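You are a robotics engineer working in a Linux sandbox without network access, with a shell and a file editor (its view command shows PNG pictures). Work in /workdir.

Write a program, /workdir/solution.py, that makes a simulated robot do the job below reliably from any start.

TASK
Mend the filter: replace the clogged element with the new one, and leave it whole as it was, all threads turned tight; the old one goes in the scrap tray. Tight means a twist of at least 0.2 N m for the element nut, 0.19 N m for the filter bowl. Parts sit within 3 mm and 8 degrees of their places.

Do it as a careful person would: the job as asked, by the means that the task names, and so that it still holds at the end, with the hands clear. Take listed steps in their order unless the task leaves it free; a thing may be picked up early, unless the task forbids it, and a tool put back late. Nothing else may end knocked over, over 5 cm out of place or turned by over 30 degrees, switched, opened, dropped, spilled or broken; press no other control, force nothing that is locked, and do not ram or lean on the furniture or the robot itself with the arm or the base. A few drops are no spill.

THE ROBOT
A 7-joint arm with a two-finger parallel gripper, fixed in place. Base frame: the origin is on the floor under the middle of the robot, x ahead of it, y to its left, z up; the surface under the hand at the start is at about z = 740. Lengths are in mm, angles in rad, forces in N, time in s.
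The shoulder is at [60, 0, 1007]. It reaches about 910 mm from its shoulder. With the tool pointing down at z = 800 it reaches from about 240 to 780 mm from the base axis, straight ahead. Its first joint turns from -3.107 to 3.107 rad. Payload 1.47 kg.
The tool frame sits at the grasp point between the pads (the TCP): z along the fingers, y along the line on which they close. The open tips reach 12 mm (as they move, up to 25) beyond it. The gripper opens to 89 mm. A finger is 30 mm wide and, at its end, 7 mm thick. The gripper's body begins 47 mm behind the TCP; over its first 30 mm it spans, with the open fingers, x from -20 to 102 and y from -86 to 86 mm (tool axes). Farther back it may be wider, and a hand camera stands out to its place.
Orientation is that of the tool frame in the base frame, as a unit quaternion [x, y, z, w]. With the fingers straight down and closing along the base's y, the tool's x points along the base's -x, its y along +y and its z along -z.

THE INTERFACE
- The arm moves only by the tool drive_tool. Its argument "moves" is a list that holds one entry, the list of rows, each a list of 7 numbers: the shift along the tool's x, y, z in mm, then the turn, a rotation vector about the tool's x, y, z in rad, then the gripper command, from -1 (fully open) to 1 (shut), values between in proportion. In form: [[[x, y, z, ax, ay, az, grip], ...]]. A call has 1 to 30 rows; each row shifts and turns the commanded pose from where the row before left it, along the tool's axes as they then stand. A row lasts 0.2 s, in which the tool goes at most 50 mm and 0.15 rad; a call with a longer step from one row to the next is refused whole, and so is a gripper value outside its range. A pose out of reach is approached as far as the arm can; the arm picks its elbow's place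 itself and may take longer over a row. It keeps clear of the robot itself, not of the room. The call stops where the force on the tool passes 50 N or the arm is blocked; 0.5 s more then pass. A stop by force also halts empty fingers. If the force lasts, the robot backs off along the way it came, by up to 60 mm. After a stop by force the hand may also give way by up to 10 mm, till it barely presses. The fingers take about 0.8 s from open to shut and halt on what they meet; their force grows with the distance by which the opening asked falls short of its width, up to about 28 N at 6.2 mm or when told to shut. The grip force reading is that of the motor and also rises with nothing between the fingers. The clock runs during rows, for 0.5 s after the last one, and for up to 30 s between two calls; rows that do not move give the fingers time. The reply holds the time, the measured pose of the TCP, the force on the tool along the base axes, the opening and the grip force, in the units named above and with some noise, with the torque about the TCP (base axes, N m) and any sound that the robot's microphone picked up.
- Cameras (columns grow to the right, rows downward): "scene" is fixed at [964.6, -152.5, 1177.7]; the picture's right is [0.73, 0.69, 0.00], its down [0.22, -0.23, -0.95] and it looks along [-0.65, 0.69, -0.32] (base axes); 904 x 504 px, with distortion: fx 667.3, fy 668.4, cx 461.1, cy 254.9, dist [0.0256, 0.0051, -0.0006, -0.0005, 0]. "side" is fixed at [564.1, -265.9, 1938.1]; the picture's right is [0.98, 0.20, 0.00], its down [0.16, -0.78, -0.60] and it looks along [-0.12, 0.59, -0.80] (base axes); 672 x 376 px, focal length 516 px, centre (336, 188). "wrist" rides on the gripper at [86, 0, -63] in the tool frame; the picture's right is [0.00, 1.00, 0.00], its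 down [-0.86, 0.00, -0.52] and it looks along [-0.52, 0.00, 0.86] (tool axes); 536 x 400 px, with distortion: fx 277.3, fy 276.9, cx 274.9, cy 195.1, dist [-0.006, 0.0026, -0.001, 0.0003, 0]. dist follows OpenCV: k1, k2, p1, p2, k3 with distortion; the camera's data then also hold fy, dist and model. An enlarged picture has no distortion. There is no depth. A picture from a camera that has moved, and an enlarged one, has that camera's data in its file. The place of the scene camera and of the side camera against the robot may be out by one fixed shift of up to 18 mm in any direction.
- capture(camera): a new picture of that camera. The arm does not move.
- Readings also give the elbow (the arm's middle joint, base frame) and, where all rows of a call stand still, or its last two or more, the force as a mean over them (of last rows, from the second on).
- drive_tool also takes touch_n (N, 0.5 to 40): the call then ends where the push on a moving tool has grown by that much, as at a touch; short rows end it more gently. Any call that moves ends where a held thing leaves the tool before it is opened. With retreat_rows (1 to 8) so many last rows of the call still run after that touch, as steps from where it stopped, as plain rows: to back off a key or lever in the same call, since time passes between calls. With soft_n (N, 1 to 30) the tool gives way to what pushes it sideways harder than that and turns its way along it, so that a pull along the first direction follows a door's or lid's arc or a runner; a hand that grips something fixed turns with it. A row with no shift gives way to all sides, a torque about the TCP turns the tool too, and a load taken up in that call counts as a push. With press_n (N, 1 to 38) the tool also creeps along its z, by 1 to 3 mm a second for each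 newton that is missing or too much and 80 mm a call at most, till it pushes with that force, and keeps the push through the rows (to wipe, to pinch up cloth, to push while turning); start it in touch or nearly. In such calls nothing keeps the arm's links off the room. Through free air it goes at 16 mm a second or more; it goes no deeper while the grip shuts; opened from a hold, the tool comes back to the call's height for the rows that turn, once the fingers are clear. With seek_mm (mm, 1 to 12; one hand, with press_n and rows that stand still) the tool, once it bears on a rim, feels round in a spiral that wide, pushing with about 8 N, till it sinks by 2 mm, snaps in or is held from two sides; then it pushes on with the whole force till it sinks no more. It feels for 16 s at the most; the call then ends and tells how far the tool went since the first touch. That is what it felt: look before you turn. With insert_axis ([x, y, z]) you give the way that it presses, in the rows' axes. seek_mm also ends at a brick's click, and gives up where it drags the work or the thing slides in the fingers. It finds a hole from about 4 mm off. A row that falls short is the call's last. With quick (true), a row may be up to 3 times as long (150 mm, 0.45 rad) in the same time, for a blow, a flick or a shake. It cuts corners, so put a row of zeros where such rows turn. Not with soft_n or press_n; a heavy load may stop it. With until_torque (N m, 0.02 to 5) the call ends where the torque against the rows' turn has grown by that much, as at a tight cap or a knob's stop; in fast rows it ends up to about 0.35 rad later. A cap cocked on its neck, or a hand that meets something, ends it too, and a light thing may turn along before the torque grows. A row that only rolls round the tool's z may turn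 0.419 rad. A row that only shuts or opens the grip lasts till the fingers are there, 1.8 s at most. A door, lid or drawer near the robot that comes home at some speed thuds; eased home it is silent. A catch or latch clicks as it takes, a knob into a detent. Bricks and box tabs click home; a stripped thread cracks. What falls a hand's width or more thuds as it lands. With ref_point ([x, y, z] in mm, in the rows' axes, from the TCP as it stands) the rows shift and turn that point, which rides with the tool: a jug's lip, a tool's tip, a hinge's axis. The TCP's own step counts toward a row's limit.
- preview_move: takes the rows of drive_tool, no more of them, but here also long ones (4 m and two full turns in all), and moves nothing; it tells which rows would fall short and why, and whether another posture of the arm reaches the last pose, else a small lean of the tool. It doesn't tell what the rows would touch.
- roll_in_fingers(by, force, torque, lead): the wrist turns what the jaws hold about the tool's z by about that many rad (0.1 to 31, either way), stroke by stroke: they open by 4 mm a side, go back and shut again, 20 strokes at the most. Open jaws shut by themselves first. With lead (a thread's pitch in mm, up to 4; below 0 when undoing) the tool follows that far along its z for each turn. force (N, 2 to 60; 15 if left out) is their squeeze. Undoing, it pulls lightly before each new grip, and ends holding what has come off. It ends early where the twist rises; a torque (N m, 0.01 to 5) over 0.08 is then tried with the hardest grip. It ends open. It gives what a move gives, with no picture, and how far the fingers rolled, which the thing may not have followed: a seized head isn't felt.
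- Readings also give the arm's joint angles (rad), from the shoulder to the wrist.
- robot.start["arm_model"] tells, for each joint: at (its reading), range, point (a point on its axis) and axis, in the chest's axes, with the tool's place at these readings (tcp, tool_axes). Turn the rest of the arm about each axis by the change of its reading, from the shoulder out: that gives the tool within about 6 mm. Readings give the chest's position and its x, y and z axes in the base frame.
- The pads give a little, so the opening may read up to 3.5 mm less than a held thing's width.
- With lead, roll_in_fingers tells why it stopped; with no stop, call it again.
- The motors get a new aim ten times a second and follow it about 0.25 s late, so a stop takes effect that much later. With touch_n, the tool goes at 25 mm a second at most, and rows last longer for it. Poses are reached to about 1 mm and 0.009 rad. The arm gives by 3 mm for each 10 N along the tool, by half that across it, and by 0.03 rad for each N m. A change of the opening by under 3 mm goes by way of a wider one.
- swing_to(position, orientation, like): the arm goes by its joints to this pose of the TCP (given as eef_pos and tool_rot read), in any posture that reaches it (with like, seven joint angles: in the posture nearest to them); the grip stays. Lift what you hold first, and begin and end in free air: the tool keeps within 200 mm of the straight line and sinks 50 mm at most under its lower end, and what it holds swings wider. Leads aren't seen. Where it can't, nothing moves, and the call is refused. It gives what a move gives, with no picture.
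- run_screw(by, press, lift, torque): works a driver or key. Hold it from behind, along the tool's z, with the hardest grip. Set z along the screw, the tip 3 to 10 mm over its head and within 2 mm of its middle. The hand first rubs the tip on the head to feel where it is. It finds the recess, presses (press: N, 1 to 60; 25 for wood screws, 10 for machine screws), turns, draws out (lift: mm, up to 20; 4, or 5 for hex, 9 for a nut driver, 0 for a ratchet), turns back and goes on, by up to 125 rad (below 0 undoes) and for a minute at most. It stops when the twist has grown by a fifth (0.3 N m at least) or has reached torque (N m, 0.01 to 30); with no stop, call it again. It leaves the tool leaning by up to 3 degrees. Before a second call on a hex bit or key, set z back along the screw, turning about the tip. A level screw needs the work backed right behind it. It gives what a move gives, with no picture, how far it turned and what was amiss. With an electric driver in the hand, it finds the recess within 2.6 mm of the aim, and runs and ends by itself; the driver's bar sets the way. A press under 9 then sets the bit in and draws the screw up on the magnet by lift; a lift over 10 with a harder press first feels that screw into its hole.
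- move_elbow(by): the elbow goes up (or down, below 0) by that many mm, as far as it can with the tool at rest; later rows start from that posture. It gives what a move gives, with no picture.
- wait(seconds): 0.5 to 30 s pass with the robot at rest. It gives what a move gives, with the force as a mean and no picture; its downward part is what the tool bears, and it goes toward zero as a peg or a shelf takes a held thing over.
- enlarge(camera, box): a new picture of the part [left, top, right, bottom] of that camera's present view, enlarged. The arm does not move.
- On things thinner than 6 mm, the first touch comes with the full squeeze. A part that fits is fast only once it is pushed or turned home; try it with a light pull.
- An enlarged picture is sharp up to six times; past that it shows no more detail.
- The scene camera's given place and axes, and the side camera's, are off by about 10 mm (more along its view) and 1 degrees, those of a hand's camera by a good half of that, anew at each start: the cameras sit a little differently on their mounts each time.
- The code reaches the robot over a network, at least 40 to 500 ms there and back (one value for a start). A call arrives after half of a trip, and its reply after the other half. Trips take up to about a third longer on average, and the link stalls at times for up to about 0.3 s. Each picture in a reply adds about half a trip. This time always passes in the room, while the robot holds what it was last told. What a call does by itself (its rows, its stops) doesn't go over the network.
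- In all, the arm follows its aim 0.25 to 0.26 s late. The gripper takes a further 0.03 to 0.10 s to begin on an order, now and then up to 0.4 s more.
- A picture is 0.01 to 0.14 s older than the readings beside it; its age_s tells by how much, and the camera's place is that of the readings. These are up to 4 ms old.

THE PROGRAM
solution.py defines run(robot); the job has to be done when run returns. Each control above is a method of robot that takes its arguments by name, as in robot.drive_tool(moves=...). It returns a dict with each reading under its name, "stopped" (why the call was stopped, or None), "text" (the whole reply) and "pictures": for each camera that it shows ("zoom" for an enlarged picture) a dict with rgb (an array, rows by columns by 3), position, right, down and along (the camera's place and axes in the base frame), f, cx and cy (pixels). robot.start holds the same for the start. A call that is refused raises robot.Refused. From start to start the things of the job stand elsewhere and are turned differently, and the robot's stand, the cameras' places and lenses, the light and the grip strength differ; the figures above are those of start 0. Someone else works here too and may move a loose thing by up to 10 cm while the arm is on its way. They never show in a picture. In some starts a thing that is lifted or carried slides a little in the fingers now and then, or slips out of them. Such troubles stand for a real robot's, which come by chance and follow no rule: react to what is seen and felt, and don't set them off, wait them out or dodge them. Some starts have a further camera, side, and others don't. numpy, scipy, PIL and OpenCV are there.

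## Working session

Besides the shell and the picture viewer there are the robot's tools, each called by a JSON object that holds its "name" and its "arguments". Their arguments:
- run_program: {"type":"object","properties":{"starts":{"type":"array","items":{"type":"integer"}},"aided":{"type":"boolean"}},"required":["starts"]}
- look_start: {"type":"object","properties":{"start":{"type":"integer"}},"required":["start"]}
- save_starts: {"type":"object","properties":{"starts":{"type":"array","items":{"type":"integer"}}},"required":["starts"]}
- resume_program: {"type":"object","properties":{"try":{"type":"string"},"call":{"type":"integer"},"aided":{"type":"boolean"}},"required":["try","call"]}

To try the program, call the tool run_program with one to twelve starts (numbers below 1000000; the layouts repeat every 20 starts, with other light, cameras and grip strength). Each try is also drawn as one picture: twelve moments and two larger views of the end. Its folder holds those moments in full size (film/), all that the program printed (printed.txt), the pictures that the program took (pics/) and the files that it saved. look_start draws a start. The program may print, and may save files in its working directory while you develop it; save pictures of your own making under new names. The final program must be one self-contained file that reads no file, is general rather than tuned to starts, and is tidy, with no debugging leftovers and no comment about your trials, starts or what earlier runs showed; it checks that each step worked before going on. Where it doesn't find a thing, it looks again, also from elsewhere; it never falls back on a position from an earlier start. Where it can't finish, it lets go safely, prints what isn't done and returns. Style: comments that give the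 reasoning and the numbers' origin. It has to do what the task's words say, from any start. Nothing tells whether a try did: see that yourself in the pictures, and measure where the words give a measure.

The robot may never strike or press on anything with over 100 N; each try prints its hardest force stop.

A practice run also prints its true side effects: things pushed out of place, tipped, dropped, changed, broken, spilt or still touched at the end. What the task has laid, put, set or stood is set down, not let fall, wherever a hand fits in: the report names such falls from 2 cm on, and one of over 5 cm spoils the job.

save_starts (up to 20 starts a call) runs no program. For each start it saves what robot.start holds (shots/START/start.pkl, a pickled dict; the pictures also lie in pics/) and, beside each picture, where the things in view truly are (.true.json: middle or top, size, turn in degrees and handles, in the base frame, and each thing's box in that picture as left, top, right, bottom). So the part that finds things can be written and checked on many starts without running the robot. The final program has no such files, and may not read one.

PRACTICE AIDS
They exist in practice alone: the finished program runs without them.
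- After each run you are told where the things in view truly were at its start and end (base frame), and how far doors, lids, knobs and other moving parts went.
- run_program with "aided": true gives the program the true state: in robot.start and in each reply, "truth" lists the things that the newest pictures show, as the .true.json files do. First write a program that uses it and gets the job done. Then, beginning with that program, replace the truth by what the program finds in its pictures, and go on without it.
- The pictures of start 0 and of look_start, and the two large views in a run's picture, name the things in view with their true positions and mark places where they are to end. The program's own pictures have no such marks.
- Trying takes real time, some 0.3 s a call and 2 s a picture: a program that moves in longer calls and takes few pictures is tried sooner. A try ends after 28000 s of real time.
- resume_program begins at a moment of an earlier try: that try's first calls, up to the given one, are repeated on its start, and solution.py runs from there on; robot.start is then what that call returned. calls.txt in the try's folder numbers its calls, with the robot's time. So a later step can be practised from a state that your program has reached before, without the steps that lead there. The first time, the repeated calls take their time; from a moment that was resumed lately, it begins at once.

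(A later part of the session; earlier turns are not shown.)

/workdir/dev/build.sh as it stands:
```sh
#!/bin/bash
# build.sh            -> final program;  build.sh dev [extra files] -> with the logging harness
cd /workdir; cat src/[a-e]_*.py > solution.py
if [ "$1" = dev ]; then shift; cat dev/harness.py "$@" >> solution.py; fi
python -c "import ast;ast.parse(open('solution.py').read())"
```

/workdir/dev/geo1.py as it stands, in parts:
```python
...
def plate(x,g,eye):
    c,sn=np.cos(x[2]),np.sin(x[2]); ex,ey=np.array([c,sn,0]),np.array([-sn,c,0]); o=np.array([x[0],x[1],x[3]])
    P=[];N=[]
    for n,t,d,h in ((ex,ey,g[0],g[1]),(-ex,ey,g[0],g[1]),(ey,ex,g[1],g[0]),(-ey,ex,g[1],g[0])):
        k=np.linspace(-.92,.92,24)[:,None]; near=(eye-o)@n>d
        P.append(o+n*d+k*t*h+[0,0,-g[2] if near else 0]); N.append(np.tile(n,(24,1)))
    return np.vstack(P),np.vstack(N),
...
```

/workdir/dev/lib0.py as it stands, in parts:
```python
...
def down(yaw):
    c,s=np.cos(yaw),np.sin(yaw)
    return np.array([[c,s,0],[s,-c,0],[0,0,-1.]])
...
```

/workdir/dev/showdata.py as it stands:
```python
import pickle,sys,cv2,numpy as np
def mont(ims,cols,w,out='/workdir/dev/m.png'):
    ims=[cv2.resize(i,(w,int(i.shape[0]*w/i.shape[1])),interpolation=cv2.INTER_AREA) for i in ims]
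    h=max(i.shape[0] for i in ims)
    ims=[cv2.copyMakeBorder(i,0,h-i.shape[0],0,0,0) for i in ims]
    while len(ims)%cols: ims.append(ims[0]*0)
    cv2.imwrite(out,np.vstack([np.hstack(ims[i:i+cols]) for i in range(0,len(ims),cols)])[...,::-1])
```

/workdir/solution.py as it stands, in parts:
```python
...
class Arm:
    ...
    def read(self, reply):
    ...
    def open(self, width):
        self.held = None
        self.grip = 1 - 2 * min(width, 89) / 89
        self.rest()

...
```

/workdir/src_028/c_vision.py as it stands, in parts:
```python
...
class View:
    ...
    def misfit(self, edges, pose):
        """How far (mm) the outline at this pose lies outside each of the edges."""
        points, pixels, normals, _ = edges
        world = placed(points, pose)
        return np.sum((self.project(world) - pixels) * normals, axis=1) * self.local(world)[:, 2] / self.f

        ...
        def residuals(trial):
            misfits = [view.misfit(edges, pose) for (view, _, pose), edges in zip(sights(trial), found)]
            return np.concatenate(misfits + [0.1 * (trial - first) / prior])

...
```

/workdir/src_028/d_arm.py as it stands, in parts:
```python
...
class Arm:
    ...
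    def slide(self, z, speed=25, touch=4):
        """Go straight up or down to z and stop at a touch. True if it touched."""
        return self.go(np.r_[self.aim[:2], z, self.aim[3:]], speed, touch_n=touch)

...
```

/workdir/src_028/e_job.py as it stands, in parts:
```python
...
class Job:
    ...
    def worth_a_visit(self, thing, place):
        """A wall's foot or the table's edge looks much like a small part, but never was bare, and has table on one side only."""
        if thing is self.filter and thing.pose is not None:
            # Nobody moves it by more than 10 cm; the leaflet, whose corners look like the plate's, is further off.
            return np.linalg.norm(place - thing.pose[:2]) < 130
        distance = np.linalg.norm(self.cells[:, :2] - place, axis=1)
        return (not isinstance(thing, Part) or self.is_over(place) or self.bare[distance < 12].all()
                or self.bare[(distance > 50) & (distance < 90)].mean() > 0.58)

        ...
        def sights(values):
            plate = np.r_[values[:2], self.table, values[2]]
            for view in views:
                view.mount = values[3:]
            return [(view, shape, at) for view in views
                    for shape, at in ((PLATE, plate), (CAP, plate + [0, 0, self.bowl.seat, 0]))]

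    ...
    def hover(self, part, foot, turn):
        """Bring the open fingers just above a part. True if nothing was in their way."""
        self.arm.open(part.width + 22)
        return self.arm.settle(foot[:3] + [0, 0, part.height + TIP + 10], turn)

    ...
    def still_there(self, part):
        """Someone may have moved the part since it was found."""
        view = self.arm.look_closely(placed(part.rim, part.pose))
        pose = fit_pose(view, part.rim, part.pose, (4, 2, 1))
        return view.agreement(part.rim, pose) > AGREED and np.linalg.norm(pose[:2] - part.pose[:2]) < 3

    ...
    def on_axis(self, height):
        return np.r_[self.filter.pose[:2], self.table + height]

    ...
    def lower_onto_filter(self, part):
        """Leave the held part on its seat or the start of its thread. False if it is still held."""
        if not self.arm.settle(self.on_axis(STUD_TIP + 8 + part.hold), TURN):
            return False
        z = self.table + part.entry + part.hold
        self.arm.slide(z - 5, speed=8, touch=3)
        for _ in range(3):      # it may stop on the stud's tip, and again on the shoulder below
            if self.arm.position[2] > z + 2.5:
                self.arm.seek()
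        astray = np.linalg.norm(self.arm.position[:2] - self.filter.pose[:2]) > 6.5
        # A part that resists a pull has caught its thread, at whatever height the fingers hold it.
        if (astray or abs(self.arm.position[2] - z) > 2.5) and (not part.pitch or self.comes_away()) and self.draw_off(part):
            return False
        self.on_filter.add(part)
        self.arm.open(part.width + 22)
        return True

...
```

```bash
cd /workdir; cat > dev/x9.py <<'E'

def _experiment(robot):
    robot.enlarge(camera='scene', box=[515, 190, 745, 385])
    robot.enlarge(camera='scene', box=[545, 200, 700, 290])
    robot.enlarge(camera='scene', box=[515, 270, 680, 380])
E
dev/build.sh dev dev/x9.py
```

```text
(no output)
```

{"name": "run_program", "arguments": {"starts": [104], "aided": true}}

```text
start 104: the program ran to its end; ended at 0 s after 3 calls; force stops 0; side effects: none; picture: runs/030_start104/film.png
truly, at the start (base frame, mm): filter head middle [418.0, -68.0, 787.0], turned -83.0 degrees; new element middle [623.0, -270.0, 759.0], turned -105.0 degrees; element nut middle [418.0, -68.0, 829.0], turned -83.0 degrees; filter bowl middle [418.0, -68.0, 819.0], turned -83.0 degrees; clogged element middle [418.0, -68.0, 803.0], turned -83.0 degrees; scrap tray top [578.0, 239.0, 744.0], turned -90.0 degrees
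truly, at the end (base frame, mm): filter head middle [418.0, -68.0, 787.0], turned -83.0 degrees; new element middle [623.0, -270.0, 759.0], turned -105.0 degrees; element nut middle [418.0, -68.0, 829.0], turned -83.0 degrees; filter bowl middle [418.0, -68.0, 819.0], turned -83.0 degrees; clogged element middle [418.0, -68.0, 803.0], turned -83.0 degrees; scrap tray top [578.0, 239.0, 744.0], turned -90.0 degrees
```

```bash
cd /workdir; ls runs/030_start104/pics; python - <<'E'
import glob,sys,cv2
sys.path.insert(0,'dev')
from showdata import mont
F=sorted(glob.glob('runs/030_start104/pics/*zoom*.png'))
mont([cv2.imread(f)[...,::-1] for f in F],2,900)
E
```

```text
000_scene.json
000_scene.png
000_side.json
000_side.png
000_wrist.json
000_wrist.png
001_zoom.json
001_zoom.png
002_zoom.json
002_zoom.png
003_zoom.json
003_zoom.png
```

View /workdir/dev/m.png

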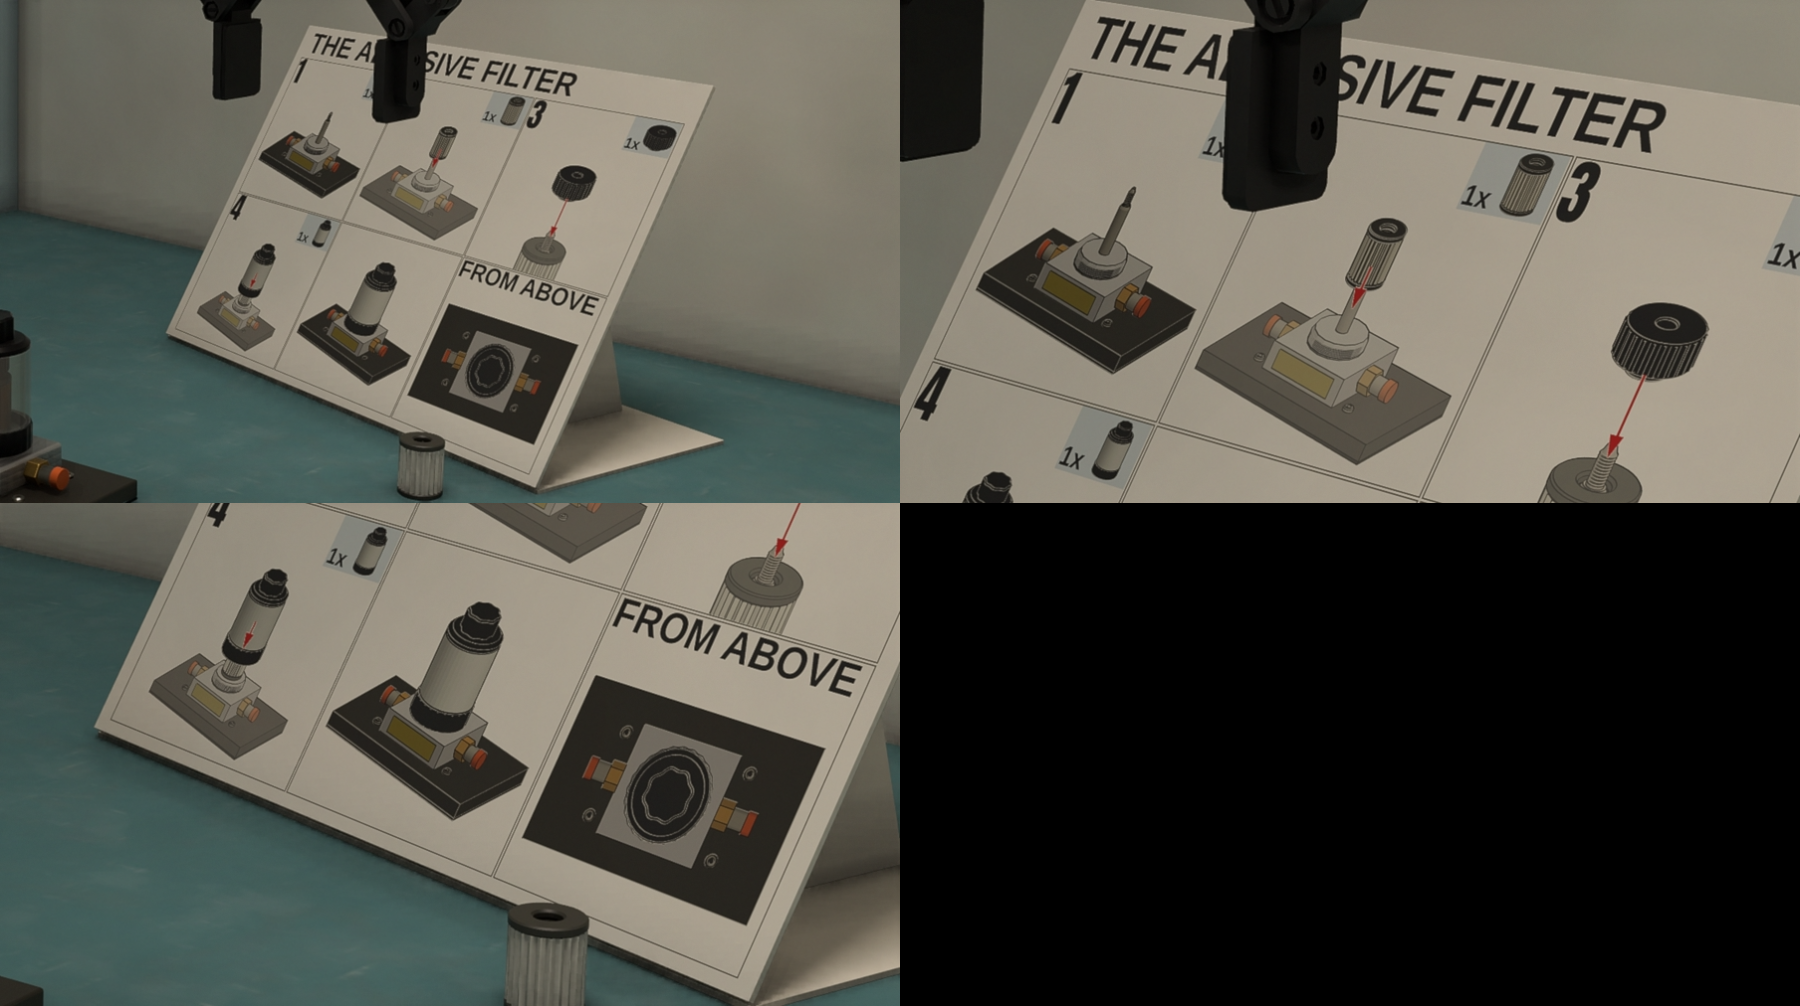

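```bash
cd /workdir; dev/build.sh; awk 'length>120 {print FILENAME": "FNR": "length": "$0}' src/*.py; python - <<'E'
import ast,re,collections
s=open('/workdir/solution.py').read(); t=ast.parse(s)
names=set()
for n in ast.walk(t):
    if isinstance(n,(ast.FunctionDef,ast.ClassDef)): names.add(n.name)
    if isinstance(n,ast.Name) and isinstance(n.ctx,ast.Store): names.add(n.id)
    if isinstance(n,ast.Attribute) and isinstance(n.ctx,ast.Store): names.add(n.attr)
    if isinstance(n,ast.alias): names.add(n.asname or n.name)
    if isinstance(n,ast.arg): names.add(n.arg)
for n in sorted(names):
    c=len(re.findall(r'\b%s\b'%re.escape(n),s))
    if c<2: print(n,c)
E
grep -n -i "truth\|trial\b\|start [0-9]\|earlier\|debug" solution.py
```

```text
src/c_vision.py: 88: 122:         """How well edges within the tolerance (mm) pin the outline in its least held direction; a full circle gives 1."""
src/d_arm.py: 24: 121:     """Tool axes: fingers down, camera side turned from 'away from the robot', then the fingers swung outward by lean."""
src/d_arm.py: 29: 123:     """With the fingers down, the stretched arm is a 649 mm arc, 70 mm out, about z = 760; a radian of lean adds 220 mm."""
src/d_arm.py: 64: 124:         lean, _, turn = (Rotation.from_euler('z', -bearing) * Rotation.from_matrix(self.axes * [1, -1, -1])).as_euler('YXZ')
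src/e_job.py: 89: 122:         """The view from above a spot and the matches in it. The spot may be a wall's, so the empty hand feels its way."""
src/e_job.py: 96: 129:         """A wall's foot or the table's edge looks much like a small part, but never was bare, and has table on one side only."""
src/e_job.py: 279: 121:         if self.hover(part, part.pose, turn) and self.still_there(part) and not self.arm.slide(part.pose[2] + part.hold):
src/e_job.py: 426: 123:         """Draw the fingertips outward, 5 mm over the filter's head, then 6 over its plate. True if they felt something."""
src/e_job.py: 446: 127:         """The points, 2 mm apart, of what interrupts the red of the tray's floor; None if that is too small for an element."""
src/e_job.py: 459: 123:         """Lift an element that has fallen into the tray, and put it down. False if the fingers didn't fit in beside it."""
src/e_job.py: 598: 125:         if (astray or abs(self.arm.position[2] - z) > 2.5) and (not part.pitch or self.comes_away()) and self.draw_off(part):
244:        def residuals(trial):
245:            misfits = [view.misfit(edges, pose) for (view, _, pose), edges in zip(sights(trial), found)]
246:            return np.concatenate(misfits + [0.1 * (trial - first) / prior])
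556:                if any(np.linalg.norm(place - earlier) < 40 for earlier in places[:k]):
```

```bash
cd /workdir; cat > dev/edit.py <<'E'
def rep(f,a,b,n=1):
    p='/workdir/src/'+f; s=open(p).read()
    assert s.count(a)==n,(a,s.count(a))
    open(p,'w').write(s.replace(a,b))
E
python - <<'E'
import sys; sys.path.insert(0,'dev')
from edit import rep
rep('c_vision.py','"""How well edges within the tolerance (mm) pin the outline in its least held direction; a full circle gives 1."""','"""How well edges within the tolerance (mm) pin the outline in its least held direction; a circle gives 1."""')
rep('c_vision.py','''        def residuals(trial):
            misfits = [view.misfit(edges, pose) for (view, _, pose), edges in zip(sights(trial), found)]
            return np.concatenate(misfits + [0.1 * (trial - first) / prior])''','''        def residuals(guess):
            misfits = [view.misfit(edges, pose) for (view, _, pose), edges in zip(sights(guess), found)]
            return np.concatenate(misfits + [0.1 * (guess - first) / prior])''')
rep('d_arm.py',"""camera side turned from 'away from the robot', then the fingers swung outward by lean.""","""camera side turned from 'away from the robot', then fingers swung outward by lean.""")
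rep('d_arm.py','"""With the fingers down, the stretched arm is a 649 mm arc, 70 mm out, about z = 760; a radian of lean adds 220 mm."""','"""With the fingers down, the arm reaches a 649 mm arc about (70 out, 760 up); a radian of lean adds 220 mm."""')
rep('d_arm.py','''        lean, _, turn = (Rotation.from_euler('z', -bearing) * Rotation.from_matrix(self.axes * [1, -1, -1])).as_euler('YXZ')
''','''        hand = Rotation.from_euler('z', -bearing) * Rotation.from_matrix(self.axes * [1, -1, -1])
        lean, _, turn = hand.as_euler('YXZ')
''')
rep('e_job.py','"""The view from above a spot and the matches in it. The spot may be a wall\'s, so the empty hand feels its way."""','"""The view from above a spot, and the matches in it. A wall may be there, so the empty hand feels its way."""')
rep('e_job.py','''        """A wall's foot or the table's edge looks much like a small part, but never was bare, and has table on one side only."""
''','''        """False for likenesses that cannot be the thing."""
''')
rep('e_job.py','''        distance = np.linalg.norm(self.cells[:, :2] - place, axis=1)
        return (not''','''        # A wall's foot or the table's edge looks like a small part, but never was bare, and has table on one side only.
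        distance = np.linalg.norm(self.cells[:, :2] - place, axis=1)
        return (not''')
rep('e_job.py','''        if self.hover(part, part.pose, turn) and self.still_there(part) and not self.arm.slide(part.pose[2] + part.hold):
''','''        ready = self.hover(part, part.pose, turn) and self.still_there(part)
        if ready and not self.arm.slide(part.pose[2] + part.hold):
''')
rep('e_job.py','then 6 over its plate. True if they felt something."""','then 6 over its plate. True if they touched."""')
rep('e_job.py','"""The points, 2 mm apart, of what interrupts the red of the tray\'s floor; None if that is too small for an element."""','"""Points, 2 mm apart, of what interrupts the red of the tray\'s floor; None if too few for an element."""')
rep('e_job.py','''and put it down. False if the fingers didn't fit in beside it."""''','''and put it down. False if the fingers didn't fit in."""''')
rep('e_job.py','''        astray = np.linalg.norm(self.arm.position[:2] - self.filter.pose[:2]) > 6.5
''','''        astray = np.linalg.norm(self.arm.position[:2] - self.filter.pose[:2]) > 6.5 or abs(self.arm.position[2] - z) > 2.5
''')
rep('e_job.py','''        astray = np.linalg.norm(self.arm.position[:2] - self.filter.pose[:2]) > 6.5 or abs(self.arm.position[2] - z) > 2.5
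''','''        off = self.arm.position - self.on_axis(part.entry + part.hold)
        astray = np.hypot(*off[:2]) > 6.5 or abs(off[2]) > 2.5
''')
rep('e_job.py','''        if (astray or abs(self.arm.position[2] - z) > 2.5) and (not part.pitch''','''        if astray and (not part.pitch''')
E
dev/build.sh; awk 'length>120 {print FILENAME": "FNR": "length": "$0}' src/*.py; wc -l solution.py
```

```text
1164 solution.py
```

{"name": "run_program", "arguments": {"starts": [1200,1201,1202,1203,1204,1205,1206,1207,1208,1209,1210,1211]}}

```text
start 1200: the program ran to its end; ended at 1370 s after 657 calls; force stops 0; side effects: none; picture: runs/031_start1200/film.png
truly, at the start (base frame, mm): filter head middle [307.0, 389.0, 787.0], turned -11.0 degrees; new element middle [578.0, 382.0, 759.0], turned 43.0 degrees; element nut middle [307.0, 389.0, 829.0], turned -11.0 degrees; filter bowl middle [307.0, 389.0, 819.0], turned -11.0 degrees; clogged element middle [307.0, 389.0, 803.0], turned -11.0 degrees; scrap tray top [240.0, 648.0, 744.0], turned -45.0 degrees
truly, at the end (base frame, mm): filter head middle [308.0, 390.0, 787.0], turned -12.0 degrees; new element middle [309.0, 390.0, 803.0], turned 61.0 degrees; element nut middle [308.0, 390.0, 829.0], turned -57.0 degrees; filter bowl middle [308.0, 390.0, 819.0], turned -35.0 degrees; clogged element middle [235.0, 650.0, 763.0], turned -74.0 degrees; scrap tray top [240.0, 648.0, 744.0], turned -45.0 degrees; scrap tray middle [240.0, 648.0, 755.0], turned -45.0 degrees
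element nut: 0.38 N m measured, 0.2 asked
filter bowl: 0.39 N m measured, 0.19 asked
the filter is mended

start 1201: the program ran to its end; ended at 1062 s after 514 calls; force stops 0; side effects: none; picture: runs/031_start1201/film.png
truly, at the start (base frame, mm): filter head middle [396.0, 366.0, 787.0], turned -92.0 degrees; new element middle [634.0, 355.0, 759.0], turned 16.0 degrees; element nut middle [396.0, 366.0, 829.0], turned -92.0 degrees; filter bowl middle [396.0, 366.0, 819.0], turned -92.0 degrees; clogged element middle [396.0, 366.0, 803.0], turned -92.0 degrees; scrap tray top [240.0, 648.0, 744.0], turned -45.0 degrees
truly, at the end (base frame, mm): filter head middle [396.0, 365.0, 787.0], turned -92.0 degrees; new element middle [396.0, 364.0, 803.0], turned 31.0 degrees; element nut middle [396.0, 365.0, 829.0], turned -143.0 degrees; filter bowl middle [396.0, 365.0, 819.0], turned 19.0 degrees; clogged element middle [235.0, 650.0, 763.0], turned -65.0 degrees; scrap tray top [240.0, 648.0, 744.0], turned -45.0 degrees; scrap tray middle [240.0, 648.0, 755.0], turned -45.0 degrees; filter leaflet middle [593.0, 717.0, 873.0], turned -60.0 degrees
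element nut: 0.43 N m measured, 0.2 asked
filter bowl: 0.39 N m measured, 0.19 asked
the filter is mended

start 1202: the program ran to its end; ended at 1375 s after 564 calls; force stops 0; side effects: none; picture: runs/031_start1202/film.png
truly, at the start (base frame, mm): filter head middle [363.0, 590.0, 787.0], turned 3.0 degrees; new element middle [480.0, 498.0, 759.0], turned -20.0 degrees; element nut middle [363.0, 590.0, 829.0], turned 3.0 degrees; filter bowl middle [363.0, 590.0, 819.0], turned 3.0 degrees; clogged element middle [363.0, 590.0, 803.0], turned 3.0 degrees; scrap tray top [169.0, 719.0, 744.0], turned -45.0 degrees
truly, at the end (base frame, mm): filter head middle [364.0, 590.0, 787.0], turned 2.0 degrees; new element middle [364.0, 590.0, 803.0], turned -149.0 degrees; element nut middle [364.0, 590.0, 829.0], turned 33.0 degrees; filter bowl middle [364.0, 590.0, 819.0], turned 23.0 degrees; clogged element middle [169.0, 724.0, 763.0], turned -115.0 degrees; scrap tray top [169.0, 719.0, 744.0], turned -45.0 degrees; scrap tray middle [169.0, 719.0, 755.0], turned -45.0 degrees; filter leaflet middle [572.0, 810.0, 873.0], turned -47.0 degrees
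element nut: 0.36 N m measured, 0.2 asked
filter bowl: 0.38 N m measured, 0.19 asked
the filter is mended

start 1203: the program ran to its end; ended at 1714 s after 698 calls; force stops 0; side effects: none; picture: runs/031_start1203/film.png
truly, at the start (base frame, mm): filter head middle [466.0, 45.0, 787.0], turned -71.0 degrees; new element middle [519.0, -120.0, 759.0], turned -152.0 degrees; element nut middle [466.0, 45.0, 829.0], turned -71.0 degrees; filter bowl middle [466.0, 45.0, 819.0], turned -71.0 degrees; clogged element middle [466.0, 45.0, 803.0], turned -71.0 degrees; scrap tray top [578.0, 239.0, 744.0], turned -90.0 degrees; filter leaflet middle [732.0, -181.0, 873.0], turned -82.0 degrees
truly, at the end (base frame, mm): filter head middle [466.0, 45.0, 787.0], turned -71.0 degrees; new element middle [467.0, 46.0, 803.0], turned -142.0 degrees; element nut middle [466.0, 45.0, 829.0], turned -9.0 degrees; filter bowl middle [466.0, 45.0, 819.0], turned -20.0 degrees; clogged element middle [578.0, 240.0, 763.0], turned -73.0 degrees; scrap tray top [578.0, 239.0, 744.0], turned -90.0 degrees; scrap tray middle [578.0, 239.0, 755.0], turned -90.0 degrees; filter leaflet middle [732.0, -181.0, 873.0], turned -82.0 degrees
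the clogged element slipped out of the fingers
the new element slipped out of the fingers
the new element slipped out of the fingers
element nut: 0.42 N m measured, 0.2 asked
filter bowl: 0.43 N m measured, 0.19 asked
the filter is mended

start 1204: the program ran to its end; ended at 1316 s after 616 calls; force stops 0; side effects: none; picture: runs/031_start1204/film.png
truly, at the start (base frame, mm): filter head middle [418.0, -68.0, 787.0], turned -83.0 degrees; new element middle [623.0, -270.0, 759.0], turned -105.0 degrees; element nut middle [418.0, -68.0, 829.0], turned -83.0 degrees; filter bowl middle [418.0, -68.0, 819.0], turned -83.0 degrees; clogged element middle [418.0, -68.0, 803.0], turned -83.0 degrees; scrap tray top [578.0, 239.0, 744.0], turned -90.0 degrees
truly, at the end (base frame, mm): filter head middle [418.0, -67.0, 787.0], turned -84.0 degrees; new element middle [418.0, -66.0, 803.0], turned 172.0 degrees; element nut middle [418.0, -67.0, 829.0], turned 75.0 degrees; filter bowl middle [418.0, -67.0, 819.0], turned -42.0 degrees; clogged element middle [577.0, 241.0, 763.0], turned -116.0 degrees; scrap tray top [578.0, 239.0, 744.0], turned -90.0 degrees; scrap tray middle [578.0, 239.0, 755.0], turned -90.0 degrees; filter leaflet middle [817.0, -144.0, 873.0], turned -103.0 degrees
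element nut: 0.31 N m measured, 0.2 asked
filter bowl: 0.41 N m measured, 0.19 asked
the filter is mended

start 1205: the program ran to its end; ended at 1333 s after 606 calls; force stops 0; side effects: none; picture: runs/031_start1205/film.png
truly, at the start (base frame, mm): filter head middle [366.0, 501.0, 787.0], turned -34.0 degrees; new element middle [463.0, 359.0, 759.0], turned -176.0 degrees; element nut middle [366.0, 501.0, 829.0], turned -34.0 degrees; filter bowl middle [366.0, 501.0, 819.0], turned -34.0 degrees; clogged element middle [366.0, 501.0, 803.0], turned -34.0 degrees; scrap tray top [275.0, 684.0, 744.0], turned -45.0 degrees
truly, at the end (base frame, mm): filter head middle [367.0, 500.0, 787.0], turned -35.0 degrees; new element middle [366.0, 499.0, 803.0], turned 46.0 degrees; element nut middle [367.0, 500.0, 829.0], turned -171.0 degrees; filter bowl middle [367.0, 500.0, 819.0], turned 162.0 degrees; clogged element middle [277.0, 685.0, 763.0], turned -101.0 degrees; scrap tray top [275.0, 684.0, 744.0], turned -45.0 degrees; scrap tray middle [275.0, 684.0, 755.0], turned -45.0 degrees; filter leaflet middle [617.0, 694.0, 873.0], turned -41.0 degrees
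element nut: 0.39 N m measured, 0.2 asked
filter bowl: 0.42 N m measured, 0.19 asked
the filter is mended

start 1206: the program ran to its end; ended at 1190 s after 558 calls; force stops 0; side effects: none; picture: runs/031_start1206/film.png
truly, at the start (base frame, mm): filter head middle [567.0, -2.0, 787.0], turned -90.0 degrees; new element middle [375.0, 191.0, 759.0], turned 46.0 degrees; element nut middle [567.0, -2.0, 829.0], turned -90.0 degrees; filter bowl middle [567.0, -2.0, 819.0], turned -90.0 degrees; clogged element middle [567.0, -2.0, 803.0], turned -90.0 degrees; scrap tray top [528.0, 339.0, 744.0], turned -90.0 degrees; scrap tray middle [528.0, 339.0, 755.0], turned -90.0 degrees
truly, at the end (base frame, mm): filter head middle [565.0, -2.0, 787.0], turned -90.0 degrees; new element middle [565.0, -2.0, 803.0], turned 93.0 degrees; element nut middle [565.0, -2.0, 829.0], turned -45.0 degrees; filter bowl middle [565.0, -2.0, 819.0], turned -69.0 degrees; clogged element middle [522.0, 342.0, 763.0], turned -132.0 degrees; scrap tray top [528.0, 339.0, 744.0], turned -90.0 degrees; filter leaflet middle [769.0, -17.0, 873.0], turned -96.0 degrees; scrap tray middle [528.0, 339.0, 755.0], turned -90.0 degrees
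element nut: 0.38 N m measured, 0.2 asked
filter bowl: 0.41 N m measured, 0.19 asked
the filter is mended

start 1207: the program ran to its end; ended at 1095 s after 487 calls; force stops 0; side effects: none; picture: runs/031_start1207/film.png
truly, at the start (base frame, mm): filter head middle [330.0, 429.0, 787.0], turned -36.0 degrees; new element middle [533.0, 486.0, 759.0], turned 97.0 degrees; element nut middle [330.0, 429.0, 829.0], turned -36.0 degrees; filter bowl middle [330.0, 429.0, 819.0], turned -36.0 degrees; clogged element middle [330.0, 429.0, 803.0], turned -36.0 degrees; scrap tray top [275.0, 684.0, 744.0], turned -45.0 degrees; scrap tray middle [275.0, 684.0, 755.0], turned -45.0 degrees
truly, at the end (base frame, mm): filter head middle [330.0, 428.0, 787.0], turned -36.0 degrees; new element middle [329.0, 428.0, 803.0], turned 1.0 degrees; element nut middle [330.0, 428.0, 829.0], turned -167.0 degrees; filter bowl middle [330.0, 428.0, 819.0], turned -19.0 degrees; clogged element middle [275.0, 687.0, 763.0], turned 123.0 degrees; scrap tray top [275.0, 684.0, 744.0], turned -45.0 degrees; scrap tray middle [275.0, 684.0, 755.0], turned -45.0 degrees; filter leaflet middle [645.0, 688.0, 873.0], turned -59.0 degrees
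element nut: 0.42 N m measured, 0.2 asked
filter bowl: 0.39 N m measured, 0.19 asked
the filter is mended

start 1208: the program ran to its end; ended at 1307 s after 597 calls; force stops 0; side effects: none; picture: runs/031_start1208/film.png
truly, at the start (base frame, mm): filter head middle [602.0, -203.0, 787.0], turned -86.0 degrees; new element middle [520.0, -54.0, 759.0], turned 162.0 degrees; element nut middle [602.0, -203.0, 829.0], turned -86.0 degrees; filter bowl middle [602.0, -203.0, 819.0], turned -86.0 degrees; clogged element middle [602.0, -203.0, 803.0], turned -86.0 degrees; scrap tray top [528.0, 339.0, 744.0], turned -90.0 degrees; scrap tray middle [528.0, 339.0, 755.0], turned -90.0 degrees
truly, at the end (base frame, mm): filter head middle [600.0, -203.0, 787.0], turned -87.0 degrees; new element middle [600.0, -203.0, 803.0], turned 148.0 degrees; element nut middle [600.0, -203.0, 829.0], turned -148.0 degrees; filter bowl middle [600.0, -203.0, 819.0], turned 125.0 degrees; clogged element middle [524.0, 338.0, 763.0], turned -22.0 degrees; scrap tray top [528.0, 339.0, 744.0], turned -90.0 degrees; filter leaflet middle [850.0, 115.0, 873.0], turned -84.0 degrees
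element nut: 0.28 N m measured, 0.2 asked
filter bowl: 0.38 N m measured, 0.19 asked
the filter is mended

start 1209: the program ran to its end; ended at 1230 s after 565 calls; force stops 0; side effects: none; picture: runs/031_start1209/film.png
truly, at the start (base frame, mm): filter head middle [421.0, 322.0, 787.0], turned -1.0 degrees; new element middle [517.0, 206.0, 759.0], turned -79.0 degrees; element nut middle [421.0, 322.0, 829.0], turned -1.0 degrees; filter bowl middle [421.0, 322.0, 819.0], turned -1.0 degrees; clogged element middle [421.0, 322.0, 803.0], turned -1.0 degrees; scrap tray top [240.0, 648.0, 744.0], turned -45.0 degrees; filter leaflet middle [688.0, 467.0, 873.0], turned -27.0 degrees
truly, at the end (base frame, mm): filter head middle [420.0, 322.0, 787.0], turned -1.0 degrees; new element middle [421.0, 322.0, 803.0], turned 133.0 degrees; element nut middle [420.0, 322.0, 829.0], turned -90.0 degrees; filter bowl middle [420.0, 322.0, 819.0], turned 149.0 degrees; clogged element middle [236.0, 649.0, 763.0], turned 32.0 degrees; scrap tray top [240.0, 648.0, 744.0], turned -45.0 degrees; filter leaflet middle [688.0, 467.0, 873.0], turned -27.0 degrees; scrap tray middle [240.0, 648.0, 755.0], turned -45.0 degrees
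element nut: 0.40 N m measured, 0.2 asked
filter bowl: 0.38 N m measured, 0.19 asked
the filter is mended

start 1210: the program ran to its end; ended at 1521 s after 591 calls; force stops 0; side effects: none; picture: runs/031_start1210/film.png
truly, at the start (base frame, mm): filter head middle [490.0, 518.0, 787.0], turned 0.0 degrees; new element middle [643.0, 334.0, 759.0], turned -60.0 degrees; element nut middle [490.0, 518.0, 829.0], turned 0.0 degrees; filter bowl middle [490.0, 518.0, 819.0], turned 0.0 degrees; clogged element middle [490.0, 518.0, 803.0], turned 0.0 degrees; scrap tray top [346.0, 684.0, 744.0], turned -45.0 degrees
truly, at the end (base frame, mm): filter head middle [491.0, 517.0, 787.0], turned 0.0 degrees; new element middle [491.0, 518.0, 803.0], turned 5.0 degrees; element nut middle [491.0, 517.0, 829.0], turned 169.0 degrees; filter bowl middle [491.0, 517.0, 819.0], turned 134.0 degrees; clogged element middle [353.0, 693.0, 763.0], turned -122.0 degrees; scrap tray top [346.0, 684.0, 744.0], turned -45.0 degrees; scrap tray middle [346.0, 684.0, 755.0], turned -45.0 degrees; filter leaflet middle [721.0, 705.0, 873.0], turned -52.0 degrees
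element nut: 0.35 N m measured, 0.2 asked
filter bowl: 0.39 N m measured, 0.19 asked
the filter is mended

start 1211: the program ran to its end; ended at 1425 s after 650 calls; force stops 0; side effects: none; picture: runs/031_start1211/film.png
truly, at the start (base frame, mm): filter head middle [525.0, 388.0, 787.0], turned -24.0 degrees; new element middle [597.0, 250.0, 759.0], turned 154.0 degrees; element nut middle [525.0, 388.0, 829.0], turned -24.0 degrees; filter bowl middle [525.0, 388.0, 819.0], turned -24.0 degrees; clogged element middle [525.0, 388.0, 803.0], turned -24.0 degrees; scrap tray top [311.0, 578.0, 744.0], turned -45.0 degrees
truly, at the end (base frame, mm): filter head middle [525.0, 389.0, 787.0], turned -24.0 degrees; new element middle [525.0, 390.0, 803.0], turned 102.0 degrees; element nut middle [525.0, 389.0, 829.0], turned 13.0 degrees; filter bowl middle [525.0, 389.0, 819.0], turned -172.0 degrees; clogged element middle [313.0, 577.0, 763.0], turned 3.0 degrees; scrap tray top [311.0, 578.0, 744.0], turned -45.0 degrees; filter leaflet middle [760.0, 493.0, 873.0], turned -59.0 degrees; scrap tray middle [311.0, 578.0, 755.0], turned -45.0 degrees
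element nut: 0.35 N m measured, 0.2 asked
filter bowl: 0.39 N m measured, 0.19 asked
the filter is mended
```

```bash
cd /workdir; cp -r src src_031; cp solution.py solution_031.py; ls runs/031_start1208; sed -n 380,384p runs/031_start1208/calls.txt | cut -c1-400; grep -h "ST " runs/026_start62/log.txt | head -20
```

```text
calls.txt
film
film.png
pics
printed.txt
solution.py
380 868.9 s drive_tool
381 869.7 s drive_tool
382 870.4 s drive_tool
383 871.2 s drive_tool
384 872.0 s drive_tool
 307.0  ST 1 11,18,13,12,10,2 past 6.0 op 25.9 z 849.6 head 3.0
 322.9  ST 1 19,15,22,17,29,34 past 21.0 op 26.0 z 849.5 head 3.0
 339.3  ST 1 46,34,34,27,22,17 past 28.0 op 26.8 z 849.5 head 3.0
 355.5  ST 1 23,17,9,4,3,15 past 28.0 op 25.7 z 849.5 head 3.0
 372.2  ST 1 29,26,28,8,18,23 past 32.0 op 26.6 z 849.7 head 3.0
 388.4  ST 1 15,14,7,8,0,28 past 32.0 op 25.3 z 850.2 head 3.0
 405.2  ST 1 28,33,31,15,21,11 past 35.0 op 26.7 z 850.2 head 3.0
 421.2  ST 1 14,7,8,3,21,42 past 36.0 op 25.9 z 850.1 head 3.0
 437.2  ST 1 33,31,27,25,17,16 past 38.0 op 26.8 z 850.0 head 3.0
 453.3  ST 1 18,10,8,14,21,51 past 39.0 op 25.8 z 849.9 head 3.0
 469.2  ST 1 26,26,21,23,16,12 past 40.0 op 26.8 z 849.5 head 3.0
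 485.3  ST 1 6,8,-1,20,41,24 past 41.0 op 26.6 z 849.4 head 3.0
 501.3  ST 1 30,29,23,12,16,16 past 43.0 op 26.8 z 849.5 head 3.0
```

View /workdir/runs/031_start1203/film.png

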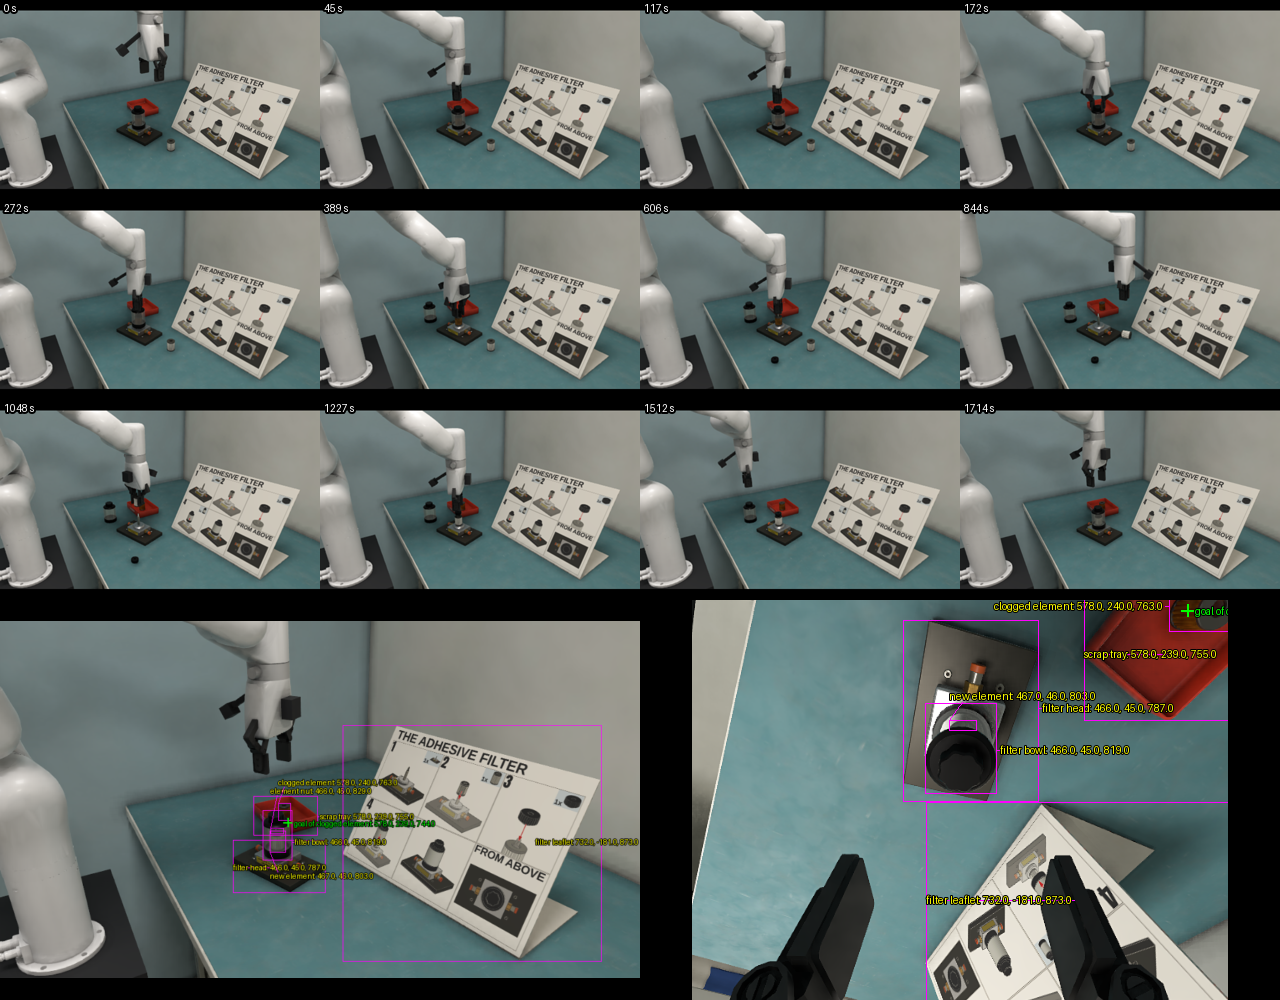

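```bash
cd /workdir; cat > dev/x9.py <<'E'

def _experiment(robot):
    G = [robot.drive_tool(moves=[[[0, 0, 0, 0, 0, 0, 1]] * 5])['grasp_force'] for _ in range(4)]
    print('GRIP', G)
E
dev/build.sh dev dev/x9.py
```

```text
(no output)
```

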